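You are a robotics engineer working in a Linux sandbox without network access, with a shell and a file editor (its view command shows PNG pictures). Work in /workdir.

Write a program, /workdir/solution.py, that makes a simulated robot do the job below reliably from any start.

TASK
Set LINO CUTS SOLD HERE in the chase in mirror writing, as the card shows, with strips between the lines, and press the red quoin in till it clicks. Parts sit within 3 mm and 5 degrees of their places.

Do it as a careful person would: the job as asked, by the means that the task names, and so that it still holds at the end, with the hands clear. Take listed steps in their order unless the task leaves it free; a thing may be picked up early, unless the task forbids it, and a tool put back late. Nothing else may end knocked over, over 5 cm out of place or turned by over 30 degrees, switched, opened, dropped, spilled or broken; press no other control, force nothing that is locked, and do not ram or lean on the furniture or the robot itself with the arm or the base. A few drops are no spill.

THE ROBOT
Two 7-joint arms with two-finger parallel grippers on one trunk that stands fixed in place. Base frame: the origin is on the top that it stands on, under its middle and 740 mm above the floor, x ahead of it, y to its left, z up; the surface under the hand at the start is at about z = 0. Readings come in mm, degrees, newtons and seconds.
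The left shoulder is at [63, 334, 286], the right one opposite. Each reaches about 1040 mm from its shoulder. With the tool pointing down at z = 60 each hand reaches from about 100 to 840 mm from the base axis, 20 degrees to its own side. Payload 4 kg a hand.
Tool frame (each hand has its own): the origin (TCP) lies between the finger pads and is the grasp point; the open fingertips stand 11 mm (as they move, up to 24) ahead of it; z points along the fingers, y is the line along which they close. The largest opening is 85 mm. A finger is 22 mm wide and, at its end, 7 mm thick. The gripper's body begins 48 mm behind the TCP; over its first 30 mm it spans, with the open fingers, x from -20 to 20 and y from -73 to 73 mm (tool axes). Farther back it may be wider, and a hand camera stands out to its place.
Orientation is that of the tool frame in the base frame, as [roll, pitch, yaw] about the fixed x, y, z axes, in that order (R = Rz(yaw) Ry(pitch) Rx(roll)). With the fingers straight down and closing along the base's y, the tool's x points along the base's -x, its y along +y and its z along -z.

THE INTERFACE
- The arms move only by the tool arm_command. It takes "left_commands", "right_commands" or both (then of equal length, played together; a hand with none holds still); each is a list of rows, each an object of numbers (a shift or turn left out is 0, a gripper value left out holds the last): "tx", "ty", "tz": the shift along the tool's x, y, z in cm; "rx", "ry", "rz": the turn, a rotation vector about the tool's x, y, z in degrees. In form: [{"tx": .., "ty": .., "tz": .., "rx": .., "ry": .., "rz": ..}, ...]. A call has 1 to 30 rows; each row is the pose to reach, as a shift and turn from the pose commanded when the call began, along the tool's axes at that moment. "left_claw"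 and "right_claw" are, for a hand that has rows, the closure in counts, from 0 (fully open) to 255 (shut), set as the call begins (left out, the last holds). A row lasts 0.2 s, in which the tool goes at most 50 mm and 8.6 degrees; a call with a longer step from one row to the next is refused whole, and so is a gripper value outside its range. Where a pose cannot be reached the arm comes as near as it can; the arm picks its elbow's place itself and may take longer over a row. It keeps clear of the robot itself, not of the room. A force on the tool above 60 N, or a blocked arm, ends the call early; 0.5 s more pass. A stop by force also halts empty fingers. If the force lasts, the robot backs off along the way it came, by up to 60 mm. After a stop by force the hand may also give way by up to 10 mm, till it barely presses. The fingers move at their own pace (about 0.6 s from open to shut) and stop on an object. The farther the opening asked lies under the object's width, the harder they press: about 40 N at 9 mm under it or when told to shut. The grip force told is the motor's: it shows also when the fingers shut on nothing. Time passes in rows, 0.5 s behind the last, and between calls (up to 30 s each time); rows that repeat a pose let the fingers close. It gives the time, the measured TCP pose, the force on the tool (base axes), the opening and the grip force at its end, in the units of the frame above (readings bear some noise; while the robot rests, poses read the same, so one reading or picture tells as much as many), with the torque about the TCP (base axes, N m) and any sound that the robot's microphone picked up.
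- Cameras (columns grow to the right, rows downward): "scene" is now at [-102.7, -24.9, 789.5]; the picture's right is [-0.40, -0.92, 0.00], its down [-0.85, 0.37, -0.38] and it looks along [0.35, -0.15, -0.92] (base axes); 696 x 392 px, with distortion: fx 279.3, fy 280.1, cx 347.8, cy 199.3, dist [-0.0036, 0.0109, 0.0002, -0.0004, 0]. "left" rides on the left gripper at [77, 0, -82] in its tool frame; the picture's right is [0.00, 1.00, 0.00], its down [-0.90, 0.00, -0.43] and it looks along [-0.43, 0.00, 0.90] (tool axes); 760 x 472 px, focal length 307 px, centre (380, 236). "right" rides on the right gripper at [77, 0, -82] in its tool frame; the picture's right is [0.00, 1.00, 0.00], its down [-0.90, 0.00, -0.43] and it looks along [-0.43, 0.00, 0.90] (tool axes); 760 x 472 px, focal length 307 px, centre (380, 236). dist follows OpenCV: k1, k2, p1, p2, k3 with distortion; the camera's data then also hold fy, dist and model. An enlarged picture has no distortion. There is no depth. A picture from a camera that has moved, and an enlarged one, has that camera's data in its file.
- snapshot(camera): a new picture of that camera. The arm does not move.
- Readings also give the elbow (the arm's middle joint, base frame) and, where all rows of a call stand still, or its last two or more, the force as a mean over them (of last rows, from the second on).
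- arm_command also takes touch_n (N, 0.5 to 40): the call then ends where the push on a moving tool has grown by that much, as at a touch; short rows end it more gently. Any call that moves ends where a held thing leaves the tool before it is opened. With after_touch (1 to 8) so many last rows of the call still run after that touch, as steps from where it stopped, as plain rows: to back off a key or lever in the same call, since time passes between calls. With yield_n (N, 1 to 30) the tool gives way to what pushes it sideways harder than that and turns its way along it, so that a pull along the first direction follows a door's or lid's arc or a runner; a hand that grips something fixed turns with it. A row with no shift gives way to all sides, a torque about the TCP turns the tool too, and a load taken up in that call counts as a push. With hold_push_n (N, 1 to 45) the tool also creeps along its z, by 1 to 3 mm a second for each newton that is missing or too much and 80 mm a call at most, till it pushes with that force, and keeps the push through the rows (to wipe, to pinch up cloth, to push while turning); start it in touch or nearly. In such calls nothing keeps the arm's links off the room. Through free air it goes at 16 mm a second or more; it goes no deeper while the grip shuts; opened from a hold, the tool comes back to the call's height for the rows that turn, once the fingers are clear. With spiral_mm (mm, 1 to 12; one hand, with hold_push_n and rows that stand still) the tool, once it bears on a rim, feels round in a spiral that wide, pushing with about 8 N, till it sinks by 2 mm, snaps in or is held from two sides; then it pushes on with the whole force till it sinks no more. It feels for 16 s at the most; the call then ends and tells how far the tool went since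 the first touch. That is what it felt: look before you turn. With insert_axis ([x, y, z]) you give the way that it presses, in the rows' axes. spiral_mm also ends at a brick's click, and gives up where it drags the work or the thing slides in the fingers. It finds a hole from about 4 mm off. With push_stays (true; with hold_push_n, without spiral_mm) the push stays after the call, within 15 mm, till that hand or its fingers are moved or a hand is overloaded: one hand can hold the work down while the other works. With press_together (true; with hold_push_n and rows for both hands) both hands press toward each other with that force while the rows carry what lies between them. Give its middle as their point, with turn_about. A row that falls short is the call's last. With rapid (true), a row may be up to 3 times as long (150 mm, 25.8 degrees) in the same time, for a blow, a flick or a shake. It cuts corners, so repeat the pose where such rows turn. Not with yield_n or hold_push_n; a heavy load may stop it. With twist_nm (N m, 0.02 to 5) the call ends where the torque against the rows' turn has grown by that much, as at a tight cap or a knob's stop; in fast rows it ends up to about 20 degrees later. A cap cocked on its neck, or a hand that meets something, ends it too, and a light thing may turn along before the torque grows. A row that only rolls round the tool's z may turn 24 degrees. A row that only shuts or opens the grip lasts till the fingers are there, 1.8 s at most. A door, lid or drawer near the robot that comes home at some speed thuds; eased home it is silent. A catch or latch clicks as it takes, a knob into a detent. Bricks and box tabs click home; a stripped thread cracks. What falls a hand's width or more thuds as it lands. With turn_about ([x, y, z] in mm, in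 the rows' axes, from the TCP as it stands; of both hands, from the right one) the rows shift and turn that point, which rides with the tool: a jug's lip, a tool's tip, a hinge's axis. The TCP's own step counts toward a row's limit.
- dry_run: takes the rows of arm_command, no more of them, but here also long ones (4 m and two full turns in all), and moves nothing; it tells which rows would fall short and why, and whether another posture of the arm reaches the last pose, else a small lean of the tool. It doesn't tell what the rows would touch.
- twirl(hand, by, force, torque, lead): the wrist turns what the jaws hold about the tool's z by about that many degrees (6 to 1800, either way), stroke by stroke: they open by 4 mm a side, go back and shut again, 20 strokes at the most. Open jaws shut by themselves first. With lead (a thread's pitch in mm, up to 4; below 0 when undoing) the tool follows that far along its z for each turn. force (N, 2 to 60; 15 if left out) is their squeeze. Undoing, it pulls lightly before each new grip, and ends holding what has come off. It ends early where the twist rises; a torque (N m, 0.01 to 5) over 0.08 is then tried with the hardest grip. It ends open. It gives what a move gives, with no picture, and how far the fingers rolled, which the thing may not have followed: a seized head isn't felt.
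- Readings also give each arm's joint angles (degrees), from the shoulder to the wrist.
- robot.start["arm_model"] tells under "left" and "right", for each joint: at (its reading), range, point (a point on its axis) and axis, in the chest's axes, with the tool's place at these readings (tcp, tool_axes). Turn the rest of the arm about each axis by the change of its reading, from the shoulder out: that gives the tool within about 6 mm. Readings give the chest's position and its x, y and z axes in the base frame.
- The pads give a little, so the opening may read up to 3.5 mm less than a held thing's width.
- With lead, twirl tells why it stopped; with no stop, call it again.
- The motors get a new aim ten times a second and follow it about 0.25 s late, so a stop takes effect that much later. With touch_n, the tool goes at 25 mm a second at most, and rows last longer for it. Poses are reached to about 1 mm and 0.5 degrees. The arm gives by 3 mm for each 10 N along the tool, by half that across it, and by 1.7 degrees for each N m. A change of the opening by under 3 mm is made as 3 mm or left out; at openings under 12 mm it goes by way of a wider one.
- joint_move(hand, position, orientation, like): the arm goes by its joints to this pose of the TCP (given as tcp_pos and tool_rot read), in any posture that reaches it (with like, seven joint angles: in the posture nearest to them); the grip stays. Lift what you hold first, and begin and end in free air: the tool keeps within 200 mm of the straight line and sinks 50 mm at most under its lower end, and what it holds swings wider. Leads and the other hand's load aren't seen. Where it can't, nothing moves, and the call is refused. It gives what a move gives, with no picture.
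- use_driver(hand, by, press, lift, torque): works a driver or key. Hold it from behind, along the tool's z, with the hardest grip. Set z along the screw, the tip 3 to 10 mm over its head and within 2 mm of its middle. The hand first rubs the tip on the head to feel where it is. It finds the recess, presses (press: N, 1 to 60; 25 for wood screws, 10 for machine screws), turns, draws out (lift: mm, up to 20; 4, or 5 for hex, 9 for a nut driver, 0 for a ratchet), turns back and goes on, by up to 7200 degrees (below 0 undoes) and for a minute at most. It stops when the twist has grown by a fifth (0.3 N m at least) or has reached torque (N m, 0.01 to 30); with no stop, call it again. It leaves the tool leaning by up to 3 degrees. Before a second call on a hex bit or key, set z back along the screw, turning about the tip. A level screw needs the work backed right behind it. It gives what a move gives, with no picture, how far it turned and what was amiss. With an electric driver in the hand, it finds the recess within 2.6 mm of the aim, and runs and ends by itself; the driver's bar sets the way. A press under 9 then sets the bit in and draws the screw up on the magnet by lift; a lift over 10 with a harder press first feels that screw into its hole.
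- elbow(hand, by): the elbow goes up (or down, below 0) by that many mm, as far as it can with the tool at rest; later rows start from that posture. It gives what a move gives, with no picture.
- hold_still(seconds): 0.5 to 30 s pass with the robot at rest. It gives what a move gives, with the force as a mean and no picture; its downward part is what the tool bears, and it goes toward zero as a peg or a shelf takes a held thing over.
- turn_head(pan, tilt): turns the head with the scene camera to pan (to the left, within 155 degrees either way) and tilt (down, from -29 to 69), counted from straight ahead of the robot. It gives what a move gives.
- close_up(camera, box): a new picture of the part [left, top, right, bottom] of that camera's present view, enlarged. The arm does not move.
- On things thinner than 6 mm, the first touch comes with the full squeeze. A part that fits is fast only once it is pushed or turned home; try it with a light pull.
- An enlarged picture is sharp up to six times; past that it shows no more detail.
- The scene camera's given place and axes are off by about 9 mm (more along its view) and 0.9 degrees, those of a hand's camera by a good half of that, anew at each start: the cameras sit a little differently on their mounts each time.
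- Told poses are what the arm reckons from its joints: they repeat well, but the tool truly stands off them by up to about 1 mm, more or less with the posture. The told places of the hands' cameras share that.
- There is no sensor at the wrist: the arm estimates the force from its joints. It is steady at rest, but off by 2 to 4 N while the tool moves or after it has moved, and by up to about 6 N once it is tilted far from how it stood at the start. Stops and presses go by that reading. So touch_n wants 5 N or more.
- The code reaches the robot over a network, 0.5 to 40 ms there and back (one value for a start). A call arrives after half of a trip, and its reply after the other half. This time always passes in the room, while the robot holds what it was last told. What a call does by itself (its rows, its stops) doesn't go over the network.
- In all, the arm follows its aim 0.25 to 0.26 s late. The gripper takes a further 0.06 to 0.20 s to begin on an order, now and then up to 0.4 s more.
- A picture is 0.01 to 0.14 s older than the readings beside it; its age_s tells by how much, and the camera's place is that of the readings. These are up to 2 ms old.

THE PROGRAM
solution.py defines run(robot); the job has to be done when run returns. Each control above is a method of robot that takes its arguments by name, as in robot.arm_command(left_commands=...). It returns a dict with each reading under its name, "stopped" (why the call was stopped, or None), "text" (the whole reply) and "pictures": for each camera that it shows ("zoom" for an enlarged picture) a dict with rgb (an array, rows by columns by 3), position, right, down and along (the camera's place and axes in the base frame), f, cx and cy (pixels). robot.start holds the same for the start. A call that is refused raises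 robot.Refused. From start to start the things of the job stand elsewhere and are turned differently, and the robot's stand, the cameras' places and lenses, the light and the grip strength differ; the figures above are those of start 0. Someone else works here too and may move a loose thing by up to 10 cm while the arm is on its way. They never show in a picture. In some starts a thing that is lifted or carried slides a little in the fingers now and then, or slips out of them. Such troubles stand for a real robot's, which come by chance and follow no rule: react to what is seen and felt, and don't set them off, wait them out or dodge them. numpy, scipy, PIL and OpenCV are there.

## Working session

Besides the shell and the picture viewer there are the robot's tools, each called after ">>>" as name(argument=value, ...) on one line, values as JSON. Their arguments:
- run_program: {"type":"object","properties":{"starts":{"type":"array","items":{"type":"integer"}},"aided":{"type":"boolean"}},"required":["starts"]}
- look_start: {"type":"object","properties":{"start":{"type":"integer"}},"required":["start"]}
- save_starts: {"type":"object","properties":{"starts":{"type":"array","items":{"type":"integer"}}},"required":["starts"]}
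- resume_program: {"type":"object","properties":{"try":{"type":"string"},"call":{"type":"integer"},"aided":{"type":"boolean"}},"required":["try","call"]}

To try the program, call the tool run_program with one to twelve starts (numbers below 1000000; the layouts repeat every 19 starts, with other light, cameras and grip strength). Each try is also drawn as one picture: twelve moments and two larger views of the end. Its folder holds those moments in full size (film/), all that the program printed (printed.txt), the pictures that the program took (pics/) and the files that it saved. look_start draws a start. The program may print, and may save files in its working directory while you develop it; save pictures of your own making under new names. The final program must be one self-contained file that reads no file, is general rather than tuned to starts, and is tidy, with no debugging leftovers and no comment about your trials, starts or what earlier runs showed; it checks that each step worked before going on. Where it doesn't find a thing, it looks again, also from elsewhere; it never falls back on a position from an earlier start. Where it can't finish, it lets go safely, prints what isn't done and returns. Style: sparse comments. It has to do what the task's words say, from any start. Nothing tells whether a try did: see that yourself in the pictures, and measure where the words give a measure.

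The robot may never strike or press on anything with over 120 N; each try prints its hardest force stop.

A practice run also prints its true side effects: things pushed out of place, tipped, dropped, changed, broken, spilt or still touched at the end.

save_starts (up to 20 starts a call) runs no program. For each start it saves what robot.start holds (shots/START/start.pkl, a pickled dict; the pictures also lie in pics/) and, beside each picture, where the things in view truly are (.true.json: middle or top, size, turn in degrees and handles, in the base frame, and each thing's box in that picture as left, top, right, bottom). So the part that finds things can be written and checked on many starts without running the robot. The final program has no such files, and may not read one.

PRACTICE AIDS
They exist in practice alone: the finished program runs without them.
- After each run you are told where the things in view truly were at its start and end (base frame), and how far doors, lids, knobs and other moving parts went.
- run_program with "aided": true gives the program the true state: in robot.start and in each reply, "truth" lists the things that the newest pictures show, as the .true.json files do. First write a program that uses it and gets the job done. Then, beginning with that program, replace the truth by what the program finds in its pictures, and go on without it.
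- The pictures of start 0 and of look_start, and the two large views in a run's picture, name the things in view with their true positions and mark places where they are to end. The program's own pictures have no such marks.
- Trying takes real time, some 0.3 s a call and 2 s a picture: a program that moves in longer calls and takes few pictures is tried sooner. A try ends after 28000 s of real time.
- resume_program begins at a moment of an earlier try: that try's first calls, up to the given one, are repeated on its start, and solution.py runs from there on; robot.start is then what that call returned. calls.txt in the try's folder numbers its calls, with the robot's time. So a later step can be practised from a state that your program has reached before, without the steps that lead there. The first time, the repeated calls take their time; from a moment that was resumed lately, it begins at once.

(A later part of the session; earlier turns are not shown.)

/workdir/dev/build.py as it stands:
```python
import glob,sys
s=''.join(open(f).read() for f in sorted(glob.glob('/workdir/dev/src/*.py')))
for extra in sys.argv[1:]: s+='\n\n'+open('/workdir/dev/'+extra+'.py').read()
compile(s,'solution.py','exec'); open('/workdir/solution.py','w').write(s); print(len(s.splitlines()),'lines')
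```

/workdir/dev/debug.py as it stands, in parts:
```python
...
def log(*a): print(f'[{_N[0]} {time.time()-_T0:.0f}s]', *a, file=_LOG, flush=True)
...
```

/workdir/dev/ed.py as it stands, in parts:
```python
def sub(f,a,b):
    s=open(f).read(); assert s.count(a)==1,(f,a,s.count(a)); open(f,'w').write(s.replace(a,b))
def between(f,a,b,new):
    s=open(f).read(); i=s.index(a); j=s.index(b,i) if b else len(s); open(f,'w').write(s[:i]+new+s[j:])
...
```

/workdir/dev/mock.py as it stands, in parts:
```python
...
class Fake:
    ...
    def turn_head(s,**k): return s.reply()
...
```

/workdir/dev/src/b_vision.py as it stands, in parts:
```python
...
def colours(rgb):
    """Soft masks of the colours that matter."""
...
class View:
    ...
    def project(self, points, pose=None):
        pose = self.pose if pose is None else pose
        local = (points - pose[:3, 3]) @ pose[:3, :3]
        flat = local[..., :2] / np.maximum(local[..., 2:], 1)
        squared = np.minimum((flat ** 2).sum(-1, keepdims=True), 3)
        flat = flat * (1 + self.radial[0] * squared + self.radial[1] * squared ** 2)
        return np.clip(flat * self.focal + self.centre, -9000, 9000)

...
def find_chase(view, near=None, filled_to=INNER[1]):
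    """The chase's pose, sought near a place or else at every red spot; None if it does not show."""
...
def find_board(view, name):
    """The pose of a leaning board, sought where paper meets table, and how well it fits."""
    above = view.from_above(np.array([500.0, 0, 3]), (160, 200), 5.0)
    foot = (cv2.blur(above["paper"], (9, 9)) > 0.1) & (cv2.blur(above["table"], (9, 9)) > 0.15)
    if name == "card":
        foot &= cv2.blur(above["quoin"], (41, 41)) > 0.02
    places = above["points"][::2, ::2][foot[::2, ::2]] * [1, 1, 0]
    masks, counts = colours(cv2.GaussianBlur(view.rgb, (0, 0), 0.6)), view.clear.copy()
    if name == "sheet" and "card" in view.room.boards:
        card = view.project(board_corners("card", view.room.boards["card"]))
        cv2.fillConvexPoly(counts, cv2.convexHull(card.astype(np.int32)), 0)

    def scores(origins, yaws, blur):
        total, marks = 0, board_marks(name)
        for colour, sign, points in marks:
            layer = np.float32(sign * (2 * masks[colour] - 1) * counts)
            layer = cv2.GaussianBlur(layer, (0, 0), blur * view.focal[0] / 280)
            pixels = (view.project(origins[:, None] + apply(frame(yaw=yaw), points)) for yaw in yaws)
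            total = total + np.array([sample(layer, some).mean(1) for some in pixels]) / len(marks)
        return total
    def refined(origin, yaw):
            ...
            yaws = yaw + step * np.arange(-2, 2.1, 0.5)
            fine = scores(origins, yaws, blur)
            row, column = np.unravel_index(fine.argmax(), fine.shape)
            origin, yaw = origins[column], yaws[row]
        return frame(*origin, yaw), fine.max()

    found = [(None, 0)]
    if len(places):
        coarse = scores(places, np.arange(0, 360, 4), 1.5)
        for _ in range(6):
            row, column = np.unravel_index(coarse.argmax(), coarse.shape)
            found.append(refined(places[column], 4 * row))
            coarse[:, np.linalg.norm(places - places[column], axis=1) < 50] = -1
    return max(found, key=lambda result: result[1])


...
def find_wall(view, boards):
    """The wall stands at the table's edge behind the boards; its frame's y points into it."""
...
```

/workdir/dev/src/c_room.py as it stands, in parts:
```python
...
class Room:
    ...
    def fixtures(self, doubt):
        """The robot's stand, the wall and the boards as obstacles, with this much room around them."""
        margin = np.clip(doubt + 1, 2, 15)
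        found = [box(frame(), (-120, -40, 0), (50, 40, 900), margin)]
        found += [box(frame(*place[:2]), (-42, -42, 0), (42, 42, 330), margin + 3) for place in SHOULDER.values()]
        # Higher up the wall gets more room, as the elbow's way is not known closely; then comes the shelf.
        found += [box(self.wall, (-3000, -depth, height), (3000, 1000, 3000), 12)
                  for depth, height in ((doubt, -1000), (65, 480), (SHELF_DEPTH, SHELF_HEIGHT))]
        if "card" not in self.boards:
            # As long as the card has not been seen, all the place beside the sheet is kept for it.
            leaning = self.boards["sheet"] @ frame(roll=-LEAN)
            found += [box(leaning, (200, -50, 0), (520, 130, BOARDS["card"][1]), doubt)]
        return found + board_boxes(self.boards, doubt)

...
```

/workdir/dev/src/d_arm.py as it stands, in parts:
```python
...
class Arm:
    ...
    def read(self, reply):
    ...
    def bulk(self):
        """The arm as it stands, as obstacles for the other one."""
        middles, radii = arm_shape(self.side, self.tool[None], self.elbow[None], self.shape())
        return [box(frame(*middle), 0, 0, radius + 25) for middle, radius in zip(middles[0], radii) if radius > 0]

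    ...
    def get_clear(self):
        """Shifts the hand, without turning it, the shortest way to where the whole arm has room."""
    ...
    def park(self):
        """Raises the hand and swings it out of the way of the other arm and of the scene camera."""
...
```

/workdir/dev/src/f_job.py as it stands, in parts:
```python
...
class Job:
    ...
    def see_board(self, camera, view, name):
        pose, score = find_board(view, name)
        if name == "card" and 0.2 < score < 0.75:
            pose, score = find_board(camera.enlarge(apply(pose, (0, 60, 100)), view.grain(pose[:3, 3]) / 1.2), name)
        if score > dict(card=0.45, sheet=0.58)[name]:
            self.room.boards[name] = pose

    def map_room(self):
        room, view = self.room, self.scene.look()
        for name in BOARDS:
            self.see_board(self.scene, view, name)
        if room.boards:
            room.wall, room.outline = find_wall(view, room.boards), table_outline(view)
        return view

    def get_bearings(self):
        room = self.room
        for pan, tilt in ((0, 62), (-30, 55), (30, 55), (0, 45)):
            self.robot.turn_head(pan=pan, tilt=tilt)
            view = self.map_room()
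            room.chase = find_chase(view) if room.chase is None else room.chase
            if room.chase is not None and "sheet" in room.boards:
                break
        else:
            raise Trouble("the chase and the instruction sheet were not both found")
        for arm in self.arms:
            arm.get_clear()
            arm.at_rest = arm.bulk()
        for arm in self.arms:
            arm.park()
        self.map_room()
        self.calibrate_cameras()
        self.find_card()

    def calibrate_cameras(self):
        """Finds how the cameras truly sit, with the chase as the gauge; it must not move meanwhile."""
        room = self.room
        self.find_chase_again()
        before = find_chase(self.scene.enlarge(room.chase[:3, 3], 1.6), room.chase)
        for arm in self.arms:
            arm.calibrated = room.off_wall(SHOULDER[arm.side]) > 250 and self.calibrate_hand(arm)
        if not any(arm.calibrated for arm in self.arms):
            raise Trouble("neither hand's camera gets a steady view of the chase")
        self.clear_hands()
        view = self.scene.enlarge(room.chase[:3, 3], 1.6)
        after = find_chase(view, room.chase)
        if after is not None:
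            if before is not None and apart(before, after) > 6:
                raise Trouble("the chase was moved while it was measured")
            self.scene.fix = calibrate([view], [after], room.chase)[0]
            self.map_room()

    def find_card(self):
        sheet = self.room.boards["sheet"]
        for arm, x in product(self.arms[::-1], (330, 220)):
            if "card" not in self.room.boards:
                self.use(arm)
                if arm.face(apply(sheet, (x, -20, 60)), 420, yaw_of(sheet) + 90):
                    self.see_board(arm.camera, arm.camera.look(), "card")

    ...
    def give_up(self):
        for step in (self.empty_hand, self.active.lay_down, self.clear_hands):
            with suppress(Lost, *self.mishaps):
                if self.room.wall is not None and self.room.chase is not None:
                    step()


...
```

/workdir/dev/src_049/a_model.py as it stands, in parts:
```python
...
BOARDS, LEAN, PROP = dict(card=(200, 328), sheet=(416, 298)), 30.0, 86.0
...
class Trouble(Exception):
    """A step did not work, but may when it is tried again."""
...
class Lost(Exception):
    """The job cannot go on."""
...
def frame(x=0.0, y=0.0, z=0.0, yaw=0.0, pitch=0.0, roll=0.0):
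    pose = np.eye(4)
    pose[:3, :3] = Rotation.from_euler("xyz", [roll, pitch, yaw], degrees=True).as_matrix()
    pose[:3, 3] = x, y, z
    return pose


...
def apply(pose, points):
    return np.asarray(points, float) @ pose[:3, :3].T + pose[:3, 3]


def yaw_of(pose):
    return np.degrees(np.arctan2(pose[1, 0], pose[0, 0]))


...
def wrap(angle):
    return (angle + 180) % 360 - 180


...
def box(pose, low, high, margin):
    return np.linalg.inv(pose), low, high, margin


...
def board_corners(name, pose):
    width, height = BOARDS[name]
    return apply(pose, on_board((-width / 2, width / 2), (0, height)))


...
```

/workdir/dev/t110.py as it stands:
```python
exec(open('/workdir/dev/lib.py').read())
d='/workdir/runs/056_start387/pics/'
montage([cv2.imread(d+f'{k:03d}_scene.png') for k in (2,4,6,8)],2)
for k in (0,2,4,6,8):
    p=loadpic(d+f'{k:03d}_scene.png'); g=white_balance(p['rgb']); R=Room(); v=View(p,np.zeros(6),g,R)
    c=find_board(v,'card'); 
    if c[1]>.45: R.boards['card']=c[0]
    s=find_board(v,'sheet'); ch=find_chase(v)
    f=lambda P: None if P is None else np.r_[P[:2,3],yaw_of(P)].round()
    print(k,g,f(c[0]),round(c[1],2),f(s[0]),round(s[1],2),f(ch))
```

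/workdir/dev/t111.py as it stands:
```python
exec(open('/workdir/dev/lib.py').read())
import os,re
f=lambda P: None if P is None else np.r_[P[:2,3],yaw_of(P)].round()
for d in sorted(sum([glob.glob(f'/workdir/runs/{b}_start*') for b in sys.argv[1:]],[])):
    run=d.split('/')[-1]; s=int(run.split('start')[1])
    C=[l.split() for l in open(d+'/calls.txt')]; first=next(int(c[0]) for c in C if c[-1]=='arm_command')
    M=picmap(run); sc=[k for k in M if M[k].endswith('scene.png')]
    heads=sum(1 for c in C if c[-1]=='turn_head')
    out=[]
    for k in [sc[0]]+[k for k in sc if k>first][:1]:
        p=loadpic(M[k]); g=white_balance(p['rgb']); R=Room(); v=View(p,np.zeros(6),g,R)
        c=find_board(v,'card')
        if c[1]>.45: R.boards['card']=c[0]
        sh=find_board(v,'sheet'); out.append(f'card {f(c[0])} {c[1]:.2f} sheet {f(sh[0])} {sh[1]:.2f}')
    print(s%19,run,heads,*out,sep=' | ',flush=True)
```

View /workdir/pics/a.png

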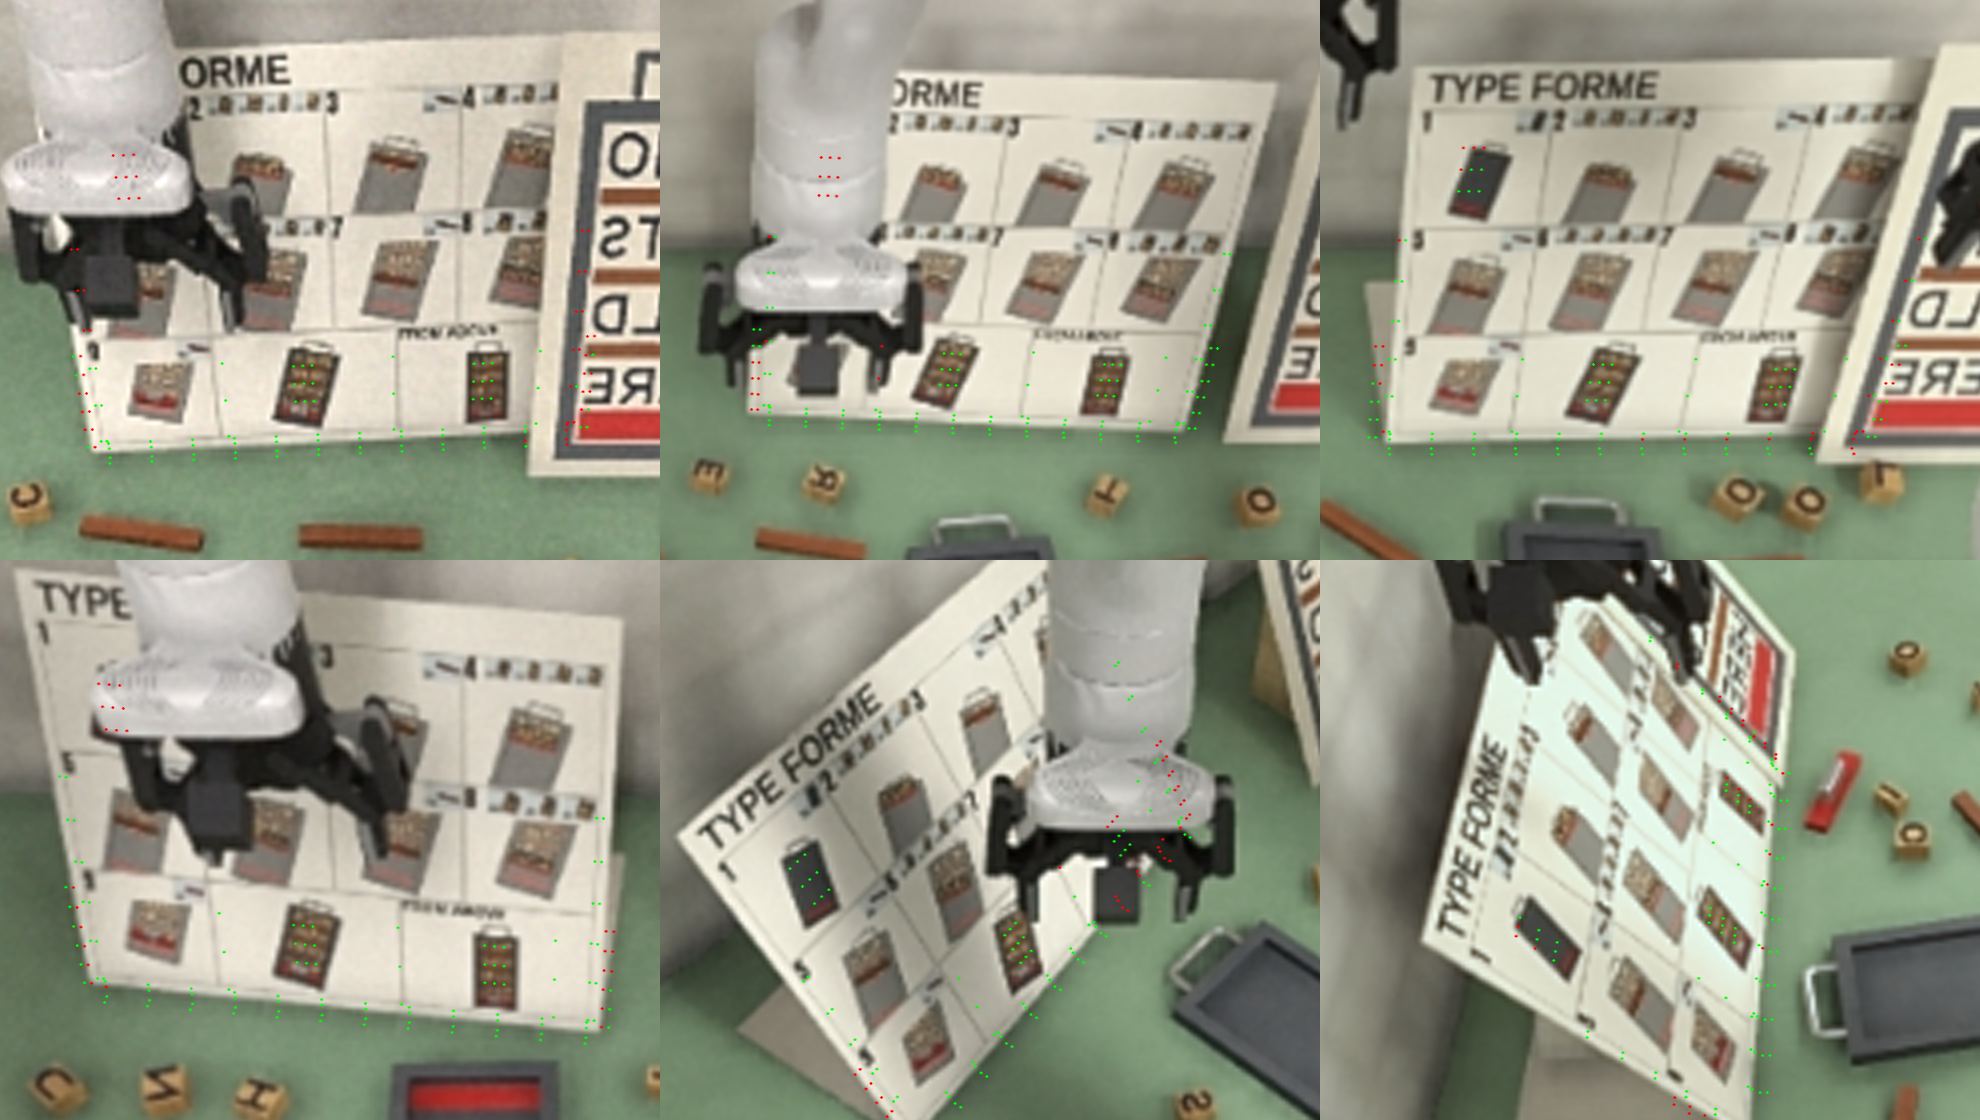

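```bash
cd /workdir; cp -r dev/src dev/src_056; cat > /tmp/e.py <<'E'
exec(open('/workdir/dev/ed.py').read())
sub(J,'''        if score > dict(card=0.45, sheet=0.58)[name]:
''','''        if score > (0.58 if name == "sheet" and "card" not in self.room.boards else 0.45):
''')
between(J,'    def get_bearings(self):','    def calibrate_cameras(self):','''    def scan(self):
        """Turns the head until the chase and the sheet have been seen; whether they have."""
        room = self.room
        for pan, tilt in ((0, 62), (-30, 55), (30, 55), (0, 45)):
            self.robot.turn_head(pan=pan, tilt=tilt)
            view = self.map_room()
            room.chase = find_chase(view) if room.chase is None else room.chase
            if room.chase is not None and "sheet" in room.boards:
                return True
        return False

    def get_bearings(self):
        self.scan()
        if not self.room.boards:
            raise Trouble("neither the card nor the instruction sheet was found")
        for arm in self.arms:
            arm.get_clear()
            arm.at_rest = arm.bulk()
        for arm in self.arms:
            arm.park()
        if not self.scan():
            raise Trouble("the chase and the instruction sheet were not both found")
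        self.calibrate_cameras()
        self.find_card()

''')
between(R,'        if "card" not in self.boards:','        return found + board_boxes','''        for name, other, left, right in (("card", "sheet", 200, 520), ("sheet", "card", -700, -100)):
            if name not in self.boards:
                # As long as a board has not been seen, all the place beside the other is kept for it.
                leaning = self.boards[other] @ frame(roll=-LEAN)
                found += [box(leaning, (left, -50, 0), (right, 130, BOARDS["card"][1]), doubt)]
''')
sub(V,'''    masks, counts = colours(cv2.GaussianBlur(view.rgb, (0, 0), 0.6)), view.clear.copy()
    if name == "sheet" and "card" in view.room.boards:
        card = view.project(board_corners("card", view.room.boards["card"]))
        cv2.fillConvexPoly(counts, cv2.convexHull(card.astype(np.int32)), 0)
''','''    masks, counts, turns = colours(cv2.GaussianBlur(view.rgb, (0, 0), 0.6)), view.clear.copy(), np.arange(0, 360, 4)
    if name == "sheet" and "card" in view.room.boards:
        # The card may hide some of the sheet, and faces about the same way.
        card = view.room.boards["card"]
        cv2.fillConvexPoly(counts, cv2.convexHull(view.project(board_corners("card", card)).astype(np.int32)), 0)
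        turns = turns[abs(wrap(turns - yaw_of(card))) < 25]
''')
sub(V,'coarse = scores(places, np.arange(0, 360, 4), 1.5)','coarse = scores(places, turns, 1.5)')
sub(V,'refined(places[column], 4 * row)','refined(places[column], turns[row])')
sub(J,'if self.room.wall is not None and self.room.chase is not None:','if self.room.wall is not None:')
E
cat dev/ed.py; python3 /tmp/e.py; awk 'length>120' dev/src/*.py; python3 dev/t110.py; diff dev/src_056/f_job.py dev/src/f_job.py
```

```text
def sub(f,a,b):
    s=open(f).read(); assert s.count(a)==1,(f,a,s.count(a)); open(f,'w').write(s.replace(a,b))
def between(f,a,b,new):
    s=open(f).read(); i=s.index(a); j=s.index(b,i) if b else len(s); open(f,'w').write(s[:i]+new+s[j:])
M='dev/src/a_model.py'; V='dev/src/b_vision.py'; R='dev/src/c_room.py'; A='dev/src/d_arm.py'; P='dev/src/e_plan.py'; J='dev/src/f_job.py'; D='dev/debug.py'
0 [1.25 1.22 1.22] [ 499. -246.  -90.] 0.86 [532.  22. -84.] 0.54 [239.  96. -78.]
2 [1.24 1.2  1.21] [ 496. -244.  -89.] 0.85 [532.  24. -85.] 0.5 [237.  98. -78.]
4 [1.36 1.33 1.33] [ 493. -239.  -89.] 0.82 [ 216. -450. -118.] 0.5 [234. 104. -78.]
6 [1.39 1.36 1.36] [ 495. -248.  -90.] 0.85 [532.  20. -86.] 0.53 [237.  93. -78.]
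8 [1.41 1.37 1.38] [ 491. -243.  -90.] 0.82 [525.  24. -85.] 0.51 [231.  97. -78.]
21c21
<         if score > dict(card=0.45, sheet=0.58)[name]:
---
>         if score > (0.58 if name == "sheet" and "card" not in self.room.boards else 0.45):
32c32,33
<     def get_bearings(self):
---
>     def scan(self):
>         """Turns the head until the chase and the sheet have been seen; whether they have."""
39,41c40,46
<                 break
<         else:
<             raise Trouble("the chase and the instruction sheet were not both found")
---
>                 return True
>         return False
> 
>     def get_bearings(self):
>         self.scan()
>         if not self.room.boards:
>             raise Trouble("neither the card nor the instruction sheet was found")
47c52,53
<         self.map_room()
---
>         if not self.scan():
>             raise Trouble("the chase and the instruction sheet were not both found")
645c651
<                 if self.room.wall is not None and self.room.chase is not None:
---
>                 if self.room.wall is not None:
```

```bash
cd /workdir; cat > /tmp/e.py <<'E'
exec(open('/workdir/dev/ed.py').read())
sub(V,'''        # The card may hide some of the sheet, and faces about the same way.
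''','''        # The card may hide some of the sheet, and stands about in line with it.
''')
sub(V,'''        turns = turns[abs(wrap(turns - yaw_of(card))) < 25]
''','''        turns = turns[abs(wrap(turns - yaw_of(card))) < 25]
        places = places[abs(apply(np.linalg.inv(card), places)[:, 1]) < 130]
''')
E
python3 /tmp/e.py; python3 dev/t110.py; timeout 500 python3 dev/t111.py 056 047 | sort -n; grep -n "get_bearings\|map_room\|turn_head" dev/mock.py dev/debug.py
```

```text
0 [1.25 1.22 1.22] [ 499. -246.  -90.] 0.86 [532.  22. -84.] 0.54 [239.  96. -78.]
2 [1.24 1.2  1.21] [ 496. -244.  -89.] 0.85 [532.  24. -85.] 0.5 [237.  98. -78.]
4 [1.36 1.33 1.33] [ 493. -239.  -89.] 0.82 [531.  29. -85.] 0.46 [234. 104. -78.]
6 [1.39 1.36 1.36] [ 495. -248.  -90.] 0.85 [532.  20. -86.] 0.53 [237.  93. -78.]
8 [1.41 1.37 1.38] [ 491. -243.  -90.] 0.82 [525.  24. -85.] 0.51 [231.  97. -78.]
0 | 047_start361 | 1 | card [ 486. -435.  -91.] 0.97 sheet [494. -14. -81.] 0.88 | card [ 486. -435.  -91.] 0.96 sheet [494. -14. -81.] 0.88
0 | 056_start380 | 1 | card [ 502. -450.  -90.] 0.84 sheet [499. -29. -80.] 0.82 | card [ 502. -450.  -90.] 0.83 sheet [499. -30. -80.] 0.82
1 | 047_start362 | 1 | card [ 506. -231.  -90.] 0.80 sheet [513. 219. -96.] 0.76 | card [ 504. -231.  -89.] 0.81 sheet [512. 219. -94.] 0.80
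1 | 056_start381 | 1 | card [ 483. -228.  -92.] 0.92 sheet [504. 223. -96.] 0.63 | card [ 483. -228.  -92.] 0.94 sheet [504. 219. -96.] 0.85
2 | 047_start363 | 1 | card None 0.00 sheet [433. 178.   0.] 0.84 | card [816. 157.  -1.] 0.50 sheet [434. 178.   0.] 0.87
2 | 056_start382 | 1 | card [742. 180.   0.] 0.10 sheet [439. 195.   2.] 0.80 | card [812. 179.   0.] 0.47 sheet [439. 195.   2.] 0.80
3 | 056_start383 | 1 | card [ 513. -582.  -91.] 0.70 sheet [ 508. -260.  -92.] 0.85 | card [ 513. -582.  -90.] 0.84 sheet [ 507. -265.  -91.] 0.85
4 | 056_start384 | 2 | card [ 498. -556.  -92.] 0.83 sheet [ 520. -213.  -93.] 0.57 | card [ 489. -551.  -91.] 0.81 sheet [ 510. -204.  -93.] 0.85
5 | 056_start385 | 1 | card [ 512. -652.  -91.] 0.71 sheet [ 538. -382.  -88.] 0.74 | card [ 512. -652.  -91.] 0.79 sheet [ 537. -382.  -88.] 0.73
6 | 056_start386 | 1 | card [ 494. -242.  -90.] 0.88 sheet [514. 174. -83.] 0.87 | card [ 494. -242.  -90.] 0.91 sheet [515. 177. -83.] 0.86
7 | 056_start387 | 20 | card [ 496. -244.  -89.] 0.85 sheet [532.  24. -85.] 0.50
8 | 056_start388 | 1 | card [ 523. -517.  -93.] 0.90 sheet [534. -89. -98.] 0.85 | card [ 523. -517.  -93.] 0.92 sheet [534. -89. -98.] 0.84
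10 | 047_start352 | 1 | card [ 475. -250.  -90.] 0.97 sheet [467.  86. -87.] 0.95 | card [ 475. -250.  -90.] 0.96 sheet [467.  85. -87.] 0.94
11 | 047_start353 | 1 | card [ 470. -432.  -89.] 0.95 sheet [489. -57. -94.] 0.94 | card [ 470. -433.  -88.] 0.96 sheet [489. -57. -94.] 0.95
12 | 047_start354 | 1 | card [766.  49.  22.] 0.05 sheet [463. 203.  -2.] 0.81 | card [837. 204.  -0.] 0.53 sheet [463. 203.  -2.] 0.83
13 | 047_start355 | 1 | card [ 777. -317.  -45.] 0.79 sheet [481.   2. -38.] 0.59 | card [ 777. -317.  -45.] 0.78 sheet [491.   0. -35.] 0.86
14 | 047_start356 | 1 | card [ 459. -195.  -90.] 0.82 sheet [491. 126. -92.] 0.83 | card [ 458. -195.  -90.] 0.83 sheet [491. 125. -92.] 0.83
15 | 047_start357 | 1 | card [ 481. -521.  -93.] 0.74 sheet [ 488. -160.  -89.] 0.79 | card [ 481. -521.  -93.] 0.74 sheet [ 487. -149.  -89.] 0.80
16 | 047_start358 | 1 | card [ 479. -240.  -91.] 0.90 sheet [511.  82. -92.] 0.88 | card [ 479. -240.  -91.] 0.90 sheet [511.  81. -92.] 0.87
16 | 056_start377 | 1 | card [ 509. -241.  -90.] 0.95 sheet [539.  79. -90.] 0.77 | card [ 509. -241.  -90.] 0.95 sheet [539.  78. -90.] 0.89
17 | 047_start359 | 1 | card None 0.00 sheet [500. 208.  -1.] 0.75 | card [859. 183.  -3.] 0.34 sheet [502. 208.  -2.] 0.82
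17 | 056_start378 | 1 | card [942. 181.  10.] 0.10 sheet [511. 208.  -1.] 0.75 | card [872. 185.  -2.] 0.28 sheet [512. 208.  -1.] 0.77
18 | 047_start360 | 1 | card [ 625. -185.  -45.] 0.82 sheet [450.  57. -46.] 0.90 | card [ 625. -185.  -45.] 0.89 sheet [450.  57. -46.] 0.89
18 | 056_start379 | 1 | card [ 660. -161.  -44.] 0.56 sheet [479.  79. -45.] 0.82 | card [ 658. -161.  -44.] 0.71 sheet [480.  79. -45.] 0.87
dev/mock.py:25:    def turn_head(s,**k): return s.reply()
dev/debug.py:32:_trace(Job, 'get_bearings', after=lambda r, j: f'scene {j.scene.fix} boards { {k: _p(v) for k, v in j.room.boards.items()} } wall {_p(j.room.wall)}')
```

```bash
cd /workdir; cat > dev/nosheet.py <<'E'
_scan = Job.scan; _K = [0]
def scan(j):
    r = _scan(j); _K[0] += 1
    if _K[0] == 1 and 'card' in j.room.boards:
        j.room.boards.pop('sheet', None); j.room.chase = None; j.room.wall = find_wall(j.scene.wide, j.room.boards); log('FORGOT')
    return r
Job.scan = scan
def advance(j, slot): raise Lost('test over')
Job.advance = advance
E
python3 dev/build.py debug nosheet
```

```text
2199 lines
```

>>> run_program(starts=[387,385,383,355,379,356], aided=true)

```text
start 387: the program ran to its end; ended at 114 s after 52 calls; force stops 0; side effects: none; picture: runs/057_start387/film.png
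truly, at the start (base frame, mm): type chase middle [253.0, 99.0, 9.0], turned -78.0 degrees; letter l block middle [238.0, -163.0, 12.0], turned -136.0 degrees; letter i block middle [424.0, -273.0, 12.0], turned 108.0 degrees; letter n block middle [324.0, 426.0, 12.0], turned 88.0 degrees; letter o block middle [180.0, -72.0, 12.0], turned -166.0 degrees; spacing strip middle [433.0, 179.0, 6.0], turned -99.0 degrees; letter c block middle [459.0, 273.0, 12.0], turned -162.0 degrees; letter u block middle [169.0, 296.0, 12.0], turned -116.0 degrees; letter t block middle [380.0, -165.0, 12.0], turned 132.0 degrees; letter s block middle [285.0, 247.0, 12.0], turned -130.0 degrees; spacing strip middle [382.0, 413.0, 6.0], turned -71.0 degrees; letter s block middle [225.0, 342.0, 12.0], turned -12.0 degrees; letter o block middle [53.0, -167.0, 12.0], turned 123.0 degrees; letter l block middle [351.0, 260.0, 12.0], turned -104.0 degrees; letter d block middle [116.0, -101.0, 12.0], turned -128.0 degrees; spacing strip middle [428.0, 0.0, 6.0], turned -92.0 degrees
truly, at the end (base frame, mm): type chase middle [253.0, 99.0, 9.0], turned -78.0 degrees; letter l block middle [238.0, -163.0, 12.0], turned -136.0 degrees; letter i block middle [424.0, -273.0, 12.0], turned 108.0 degrees; letter n block middle [324.0, 426.0, 12.0], turned 88.0 degrees; letter o block middle [180.0, -72.0, 12.0], turned -166.0 degrees; spacing strip middle [433.0, 179.0, 6.0], turned -99.0 degrees; letter c block middle [459.0, 273.0, 12.0], turned -162.0 degrees; letter u block middle [169.0, 296.0, 12.0], turned -116.0 degrees; letter t block middle [380.0, -165.0, 12.0], turned 132.0 degrees; letter s block middle [285.0, 247.0, 12.0], turned -130.0 degrees; spacing strip middle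 [382.0, 413.0, 6.0], turned -71.0 degrees; letter s block middle [225.0, 342.0, 12.0], turned -12.0 degrees; letter o block middle [53.0, -167.0, 12.0], turned 123.0 degrees; letter l block middle [351.0, 260.0, 12.0], turned -104.0 degrees; letter d block middle [116.0, -101.0, 12.0], turned -128.0 degrees; spacing strip middle [428.0, 0.0, 6.0], turned -92.0 degrees
Not done: test over. Not in place: L, I, N, O, strip, C, U, T, S, strip, S, O, L, D, strip, H, E, R, E, quoin.
calls 52, 91 s

start 385: the program ran to its end; ended at 96 s after 45 calls; force stops 0; side effects: none; picture: runs/057_start385/film.png
truly, at the start (base frame, mm): type chase middle [326.0, -312.0, 9.0], turned -94.0 degrees; letter l block middle [245.0, -458.0, 12.0], turned 52.0 degrees; letter n block middle [257.0, -3.0, 12.0], turned 76.0 degrees; letter o block middle [448.0, -457.0, 12.0], turned -44.0 degrees; spacing strip middle [411.0, -139.0, 6.0], turned 52.0 degrees; letter c block middle [115.0, -32.0, 12.0], turned -60.0 degrees; letter u block middle [251.0, -176.0, 12.0], turned 84.0 degrees; letter t block middle [226.0, -700.0, 12.0], turned -144.0 degrees; letter s block middle [241.0, 69.0, 12.0], turned -89.0 degrees; spacing strip middle [399.0, 43.0, 6.0], turned 132.0 degrees; letter s block middle [347.0, -40.0, 12.0], turned 68.0 degrees; letter o block middle [439.0, -513.0, 12.0], turned 58.0 degrees; letter l block middle [466.0, -587.0, 12.0], turned 79.0 degrees; spacing strip middle [379.0, -451.0, 6.0], turned -85.0 degrees; letter h block middle [315.0, -427.0, 12.0], turned 3.0 degrees; letter e block middle [356.0, -680.0, 12.0], turned 130.0 degrees
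truly, at the end (base frame, mm): type chase middle [326.0, -312.0, 9.0], turned -94.0 degrees; letter l block middle [245.0, -458.0, 12.0], turned 52.0 degrees; letter i block middle [134.0, -568.0, 12.0], turned 57.0 degrees; letter n block middle [257.0, -3.0, 12.0], turned 76.0 degrees; letter o block middle [448.0, -457.0, 12.0], turned -44.0 degrees; spacing strip middle [411.0, -139.0, 6.0], turned 52.0 degrees; letter c block middle [115.0, -32.0, 12.0], turned -60.0 degrees; letter u block middle [251.0, -176.0, 12.0], turned 84.0 degrees; letter t block middle [226.0, -700.0, 12.0], turned -144.0 degrees; letter s block middle [241.0, 69.0, 12.0], turned -89.0 degrees; spacing strip middle [399.0, 43.0, 6.0], turned 132.0 degrees; letter s block middle [347.0, -40.0, 12.0], turned 68.0 degrees; letter o block middle [439.0, -513.0, 12.0], turned 58.0 degrees; letter l block middle [466.0, -587.0, 12.0], turned 79.0 degrees; letter d block middle [162.0, -422.0, 12.0], turned 42.0 degrees; spacing strip middle [379.0, -451.0, 6.0], turned -85.0 degrees
Not done: test over. Not in place: L, I, N, O, strip, C, U, T, S, strip, S, O, L, D, strip, H, E, R, E, quoin.
calls 45, 81 s

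start 383: the program ran to its end; ended at 101 s after 49 calls; force stops 0; side effects: none; picture: runs/057_start383/film.png
truly, at the start (base frame, mm): type chase middle [329.0, -248.0, 9.0], turned -90.0 degrees; letter n block middle [147.0, -66.0, 12.0], turned 152.0 degrees; letter o block middle [435.0, -381.0, 12.0], turned -89.0 degrees; spacing strip middle [420.0, -92.0, 6.0], turned 97.0 degrees; letter c block middle [331.0, -117.0, 12.0], turned 22.0 degrees; letter u block middle [176.0, 75.0, 12.0], turned -164.0 degrees; letter t block middle [88.0, -618.0, 12.0], turned 79.0 degrees; letter s block middle [186.0, 6.0, 12.0], turned -165.0 degrees; spacing strip middle [376.0, 38.0, 6.0], turned -120.0 degrees; letter s block middle [113.0, -178.0, 12.0], turned -134.0 degrees; letter o block middle [244.0, -430.0, 12.0], turned -86.0 degrees; letter l block middle [105.0, -568.0, 12.0], turned -13.0 degrees; letter d block middle [347.0, -506.0, 12.0], turned -78.0 degrees; spacing strip middle [287.0, -353.0, 6.0], turned -163.0 degrees; letter h block middle [149.0, -283.0, 12.0], turned -88.0 degrees; letter r block middle [252.0, -82.0, 12.0], turned -62.0 degrees
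truly, at the end (base frame, mm): type chase middle [329.0, -248.0, 9.0], turned -90.0 degrees; letter l block middle [138.0, -471.0, 12.0], turned 48.0 degrees; letter i block middle [179.0, -543.0, 12.0], turned -88.0 degrees; letter n block middle [147.0, -66.0, 12.0], turned 152.0 degrees; letter o block middle [435.0, -381.0, 12.0], turned -89.0 degrees; spacing strip middle [420.0, -92.0, 6.0], turned 97.0 degrees; letter c block middle [331.0, -117.0, 12.0], turned 22.0 degrees; letter u block middle [176.0, 75.0, 12.0], turned -164.0 degrees; letter t block middle [88.0, -618.0, 12.0], turned 79.0 degrees; letter s block middle [186.0, 6.0, 12.0], turned -165.0 degrees; spacing strip middle [376.0, 38.0, 6.0], turned -120.0 degrees; letter s block middle [113.0, -178.0, 12.0], turned -134.0 degrees; letter o block middle [244.0, -430.0, 12.0], turned -86.0 degrees; letter l block middle [105.0, -568.0, 12.0], turned -13.0 degrees; letter d block middle [347.0, -506.0, 12.0], turned -78.0 degrees; spacing strip middle [287.0, -353.0, 6.0], turned -163.0 degrees
Not done: test over. Not in place: L, I, N, O, strip, C, U, T, S, strip, S, O, L, D, strip, H, E, R, E, quoin.
calls 49, 82 s

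start 355: the program ran to its end; ended at 89 s after 60 calls; force stops 0; side effects: none; picture: runs/057_start355/film.png
truly, at the start (base frame, mm): type chase middle [444.0, -205.0, 9.0], turned -42.0 degrees; letter l block middle [217.0, -173.0, 12.0], turned -28.0 degrees; letter i block middle [600.0, -241.0, 12.0], turned 96.0 degrees; letter n block middle [205.0, -44.0, 12.0], turned -153.0 degrees; letter o block middle [401.0, -525.0, 12.0], turned -80.0 degrees; spacing strip middle [291.0, -46.0, 6.0], turned -41.0 degrees; letter c block middle [198.0, -355.0, 12.0], turned 169.0 degrees; letter u block middle [293.0, 38.0, 12.0], turned -3.0 degrees; letter t block middle [466.0, -333.0, 12.0], turned -63.0 degrees; letter s block middle [362.0, -107.0, 12.0], turned 15.0 degrees; spacing strip middle [261.0, 109.0, 6.0], turned -169.0 degrees; letter s block middle [276.0, -353.0, 12.0], turned -32.0 degrees; letter o block middle [684.0, -566.0, 12.0], turned -132.0 degrees; letter l block middle [595.0, -592.0, 12.0], turned -78.0 degrees; letter d block middle [513.0, -517.0, 12.0], turned 50.0 degrees; spacing strip middle [583.0, -300.0, 6.0], turned -43.0 degrees
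truly, at the end (base frame, mm): type chase middle [444.0, -205.0, 9.0], turned -42.0 degrees; letter l block middle [217.0, -173.0, 12.0], turned -28.0 degrees; letter i block middle [600.0, -241.0, 12.0], turned 96.0 degrees; letter n block middle [205.0, -44.0, 12.0], turned -153.0 degrees; letter o block middle [401.0, -525.0, 12.0], turned -80.0 degrees; spacing strip middle [291.0, -46.0, 6.0], turned -41.0 degrees; letter c block middle [198.0, -355.0, 12.0], turned 169.0 degrees; letter u block middle [293.0, 38.0, 12.0], turned -3.0 degrees; letter t block middle [466.0, -333.0, 12.0], turned -63.0 degrees; letter s block middle [362.0, -107.0, 12.0], turned 15.0 degrees; spacing strip middle [261.0, 109.0, 6.0], turned -169.0 degrees; letter s block middle [276.0, -353.0, 12.0], turned -32.0 degrees; letter o block middle [684.0, -566.0, 12.0], turned -132.0 degrees; letter l block middle [595.0, -592.0, 12.0], turned -78.0 degrees; letter d block middle [513.0, -517.0, 12.0], turned 50.0 degrees; spacing strip middle [583.0, -300.0, 6.0], turned -43.0 degrees
Not done: test over. Not in place: L, I, N, O, strip, C, U, T, S, strip, S, O, L, D, strip, H, E, R, E, quoin.
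calls 60, 76 s

start 379: the program ran to its end; ended at 102 s after 69 calls; force stops 0; side effects: none; picture: runs/057_start379/film.png
truly, at the start (base frame, mm): type chase middle [300.0, -41.0, 9.0], turned -54.0 degrees; letter l block middle [304.0, -367.0, 12.0], turned 47.0 degrees; letter i block middle [508.0, -237.0, 12.0], turned 117.0 degrees; letter n block middle [108.0, -170.0, 12.0], turned -142.0 degrees; letter o block middle [392.0, -455.0, 12.0], turned 97.0 degrees; spacing strip middle [223.0, 96.0, 6.0], turned -45.0 degrees; letter c block middle [80.0, -44.0, 12.0], turned -56.0 degrees; letter u block middle [180.0, 51.0, 12.0], turned -132.0 degrees; letter t block middle [483.0, -78.0, 12.0], turned 82.0 degrees; letter s block middle [107.0, 91.0, 12.0], turned -49.0 degrees; spacing strip middle [179.0, 214.0, 6.0], turned -134.0 degrees; letter s block middle [14.0, 113.0, 12.0], turned -101.0 degrees; letter o block middle [607.0, -175.0, 12.0], turned 57.0 degrees; letter l block middle [342.0, -234.0, 12.0], turned -28.0 degrees; letter d block middle [354.0, -298.0, 12.0], turned 136.0 degrees; spacing strip middle [464.0, -156.0, 6.0], turned -39.0 degrees
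truly, at the end (base frame, mm): type chase middle [300.0, -41.0, 9.0], turned -54.0 degrees; letter l block middle [304.0, -367.0, 12.0], turned 47.0 degrees; letter i block middle [508.0, -237.0, 12.0], turned 117.0 degrees; letter n block middle [108.0, -170.0, 12.0], turned -142.0 degrees; letter o block middle [392.0, -455.0, 12.0], turned 97.0 degrees; spacing strip middle [223.0, 96.0, 6.0], turned -45.0 degrees; letter c block middle [80.0, -44.0, 12.0], turned -56.0 degrees; letter u block middle [180.0, 51.0, 12.0], turned -132.0 degrees; letter t block middle [483.0, -78.0, 12.0], turned 82.0 degrees; letter s block middle [107.0, 91.0, 12.0], turned -49.0 degrees; spacing strip middle [179.0, 214.0, 6.0], turned -134.0 degrees; letter s block middle [14.0, 113.0, 12.0], turned -101.0 degrees; letter o block middle [607.0, -175.0, 12.0], turned 57.0 degrees; letter l block middle [342.0, -234.0, 12.0], turned -28.0 degrees; letter d block middle [354.0, -298.0, 12.0], turned 136.0 degrees; spacing strip middle [464.0, -156.0, 6.0], turned -39.0 degrees
Not done: test over. Not in place: L, I, N, O, strip, C, U, T, S, strip, S, O, L, D, strip, H, E, R, E, quoin.
calls 69, 88 s

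start 356: the program ran to its end; ended at 107 s after 50 calls; force stops 0; side effects: none; picture: runs/057_start356/film.png
truly, at the start (base frame, mm): type chase middle [266.0, 150.0, 9.0], turned -90.0 degrees; letter l block middle [180.0, -117.0, 12.0], turned 114.0 degrees; letter i block middle [235.0, -119.0, 12.0], turned 132.0 degrees; letter n block middle [317.0, 390.0, 12.0], turned 147.0 degrees; letter o block middle [256.0, -241.0, 12.0], turned 110.0 degrees; spacing strip middle [324.0, 280.0, 6.0], turned -124.0 degrees; letter c block middle [200.0, -7.0, 12.0], turned 73.0 degrees; letter u block middle [281.0, 551.0, 12.0], turned 129.0 degrees; letter t block middle [398.0, -145.0, 12.0], turned 96.0 degrees; letter s block middle [419.0, 318.0, 12.0], turned 125.0 degrees; spacing strip middle [321.0, 467.0, 6.0], turned 145.0 degrees; letter s block middle [238.0, 262.0, 12.0], turned 155.0 degrees; letter o block middle [228.0, 40.0, 12.0], turned -82.0 degrees; letter l block middle [114.0, -24.0, 12.0], turned -99.0 degrees; letter d block middle [154.0, -181.0, 12.0], turned 83.0 degrees; spacing strip middle [278.0, -36.0, 6.0], turned -98.0 degrees
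truly, at the end (base frame, mm): type chase middle [266.0, 150.0, 9.0], turned -90.0 degrees; letter l block middle [180.0, -117.0, 12.0], turned 114.0 degrees; letter i block middle [235.0, -119.0, 12.0], turned 132.0 degrees; letter n block middle [317.0, 390.0, 12.0], turned 147.0 degrees; letter o block middle [256.0, -241.0, 12.0], turned 110.0 degrees; spacing strip middle [324.0, 280.0, 6.0], turned -124.0 degrees; letter c block middle [200.0, -7.0, 12.0], turned 73.0 degrees; letter u block middle [281.0, 551.0, 12.0], turned 129.0 degrees; letter t block middle [398.0, -145.0, 12.0], turned 96.0 degrees; letter s block middle [419.0, 318.0, 12.0], turned 125.0 degrees; spacing strip middle [321.0, 467.0, 6.0], turned 145.0 degrees; letter s block middle [238.0, 262.0, 12.0], turned 155.0 degrees; letter o block middle [228.0, 40.0, 12.0], turned -82.0 degrees; letter l block middle [114.0, -24.0, 12.0], turned -99.0 degrees; letter d block middle [154.0, -181.0, 12.0], turned 83.0 degrees; spacing strip middle [278.0, -36.0, 6.0], turned -98.0 degrees
Not done: test over. Not in place: L, I, N, O, strip, C, U, T, S, strip, S, O, L, D, strip, H, E, R, E, quoin.
calls 50, 85 s
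```

```bash
cd /workdir; for d in runs/057_*; do echo $d; grep -h "FORGOT\|get_bearings ->\|PRINT" $d/log.txt | cut -c1-260; done; for d in runs/056_*; do echo $d $(grep -c "put_down ->" $d/log.txt) $(grep -c "survey ->" $d/log.txt) $(grep -c "stopped" $d/log.txt); grep -h "fell short\|blocked\|drag\|shift_chase" $d/log.txt | cut -c1-200 | head -3; done; python3 dev/build.py debug
```

```text
runs/057_start355
[2 2s] FORGOT
[60 76s] get_bearings -> scene [ 5.17 -7.48  8.07  0.55 -0.39 -0.17] boards {'card': array([ 802. , -316. ,    0. ,  -45.5]), 'sheet': array([510.,   2.,   0., -35.])} wall [427.5 427.5   0.  -45. ]
[60 76s] PRINT Not done: test over. Not in place: L, I, N, O, strip, C, U, T, S, strip, S, O, L, D, strip, H, E, R, E, quoin.
runs/057_start356
[2 2s] FORGOT
[50 85s] get_bearings -> scene [ 2.59 -4.79  5.76 -1.04 -0.15  0.12] boards {'card': array([ 441., -193.,    0.,  -90.]), 'sheet': array([475. , 119. ,   0. , -91.5])} wall [700.  -0.   0. -90.]
[50 85s] PRINT Not done: test over. Not in place: L, I, N, O, strip, C, U, T, S, strip, S, O, L, D, strip, H, E, R, E, quoin.
runs/057_start379
[3 6s] FORGOT
[69 88s] get_bearings -> scene [  0.99   5.78 -29.64  -0.15   0.63   0.1 ] boards {'card': array([ 659., -177.,    0.,  -46.]), 'sheet': array([473.,  70.,   0., -47.])} wall [437.4 429.8   0.  -45.5]
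[69 88s] PRINT Not done: test over. Not in place: L, I, N, O, strip, C, U, T, S, strip, S, O, L, D, strip, H, E, R, E, quoin.
runs/057_start383
[3 4s] FORGOT
[49 82s] get_bearings -> scene [ 0.84 -1.95  5.33 -1.21  0.89 -0.05] boards {'card': array([ 491. , -592. ,    0. ,  -89.5]), 'sheet': array([ 484., -275.,    0.,  -91.])} wall [755.   0.   0. -90.]
[49 82s] PRINT Not done: test over. Not in place: L, I, N, O, strip, C, U, T, S, strip, S, O, L, D, strip, H, E, R, E, quoin.
runs/057_start385
[3 6s] FORGOT
[45 81s] get_bearings -> scene [-3.2   0.58 -6.41 -1.25 -0.34 -1.18] boards {'card': array([ 500., -634.,    0.,  -89.]), 'sheet': array([ 519., -364.,    0.,  -87.])} wall [742.4  19.4   0.  -88.5]
[45 81s] PRINT Not done: test over. Not in place: L, I, N, O, strip, C, U, T, S, strip, S, O, L, D, strip, H, E, R, E, quoin.
runs/057_start387
[2 4s] FORGOT
[52 91s] get_bearings -> scene [-0.64  4.57 14.87  0.27  0.09 -0.07] boards {'card': array([ 492. , -240. ,    0. ,  -89.5]), 'sheet': array([528.,  24.,   0., -87.])} wall [755.   0.   0. -90.]
[52 91s] PRINT Not done: test over. Not in place: L, I, N, O, strip, C, U, T, S, strip, S, O, L, D, strip, H, E, R, E, quoin.
runs/056_start377 6 3 1
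runs/056_start378 6 0 0
runs/056_start379 8 2 0
runs/056_start380 5 0 3
runs/056_start381 6 3 5
runs/056_start382 7 2 0
runs/056_start383 9 2 2
runs/056_start384 9 1 3
runs/056_start385 13 2 6
runs/056_start386 5 0 1
runs/056_start387 0 0 0
runs/056_start388 10 3 5
2188 lines
```

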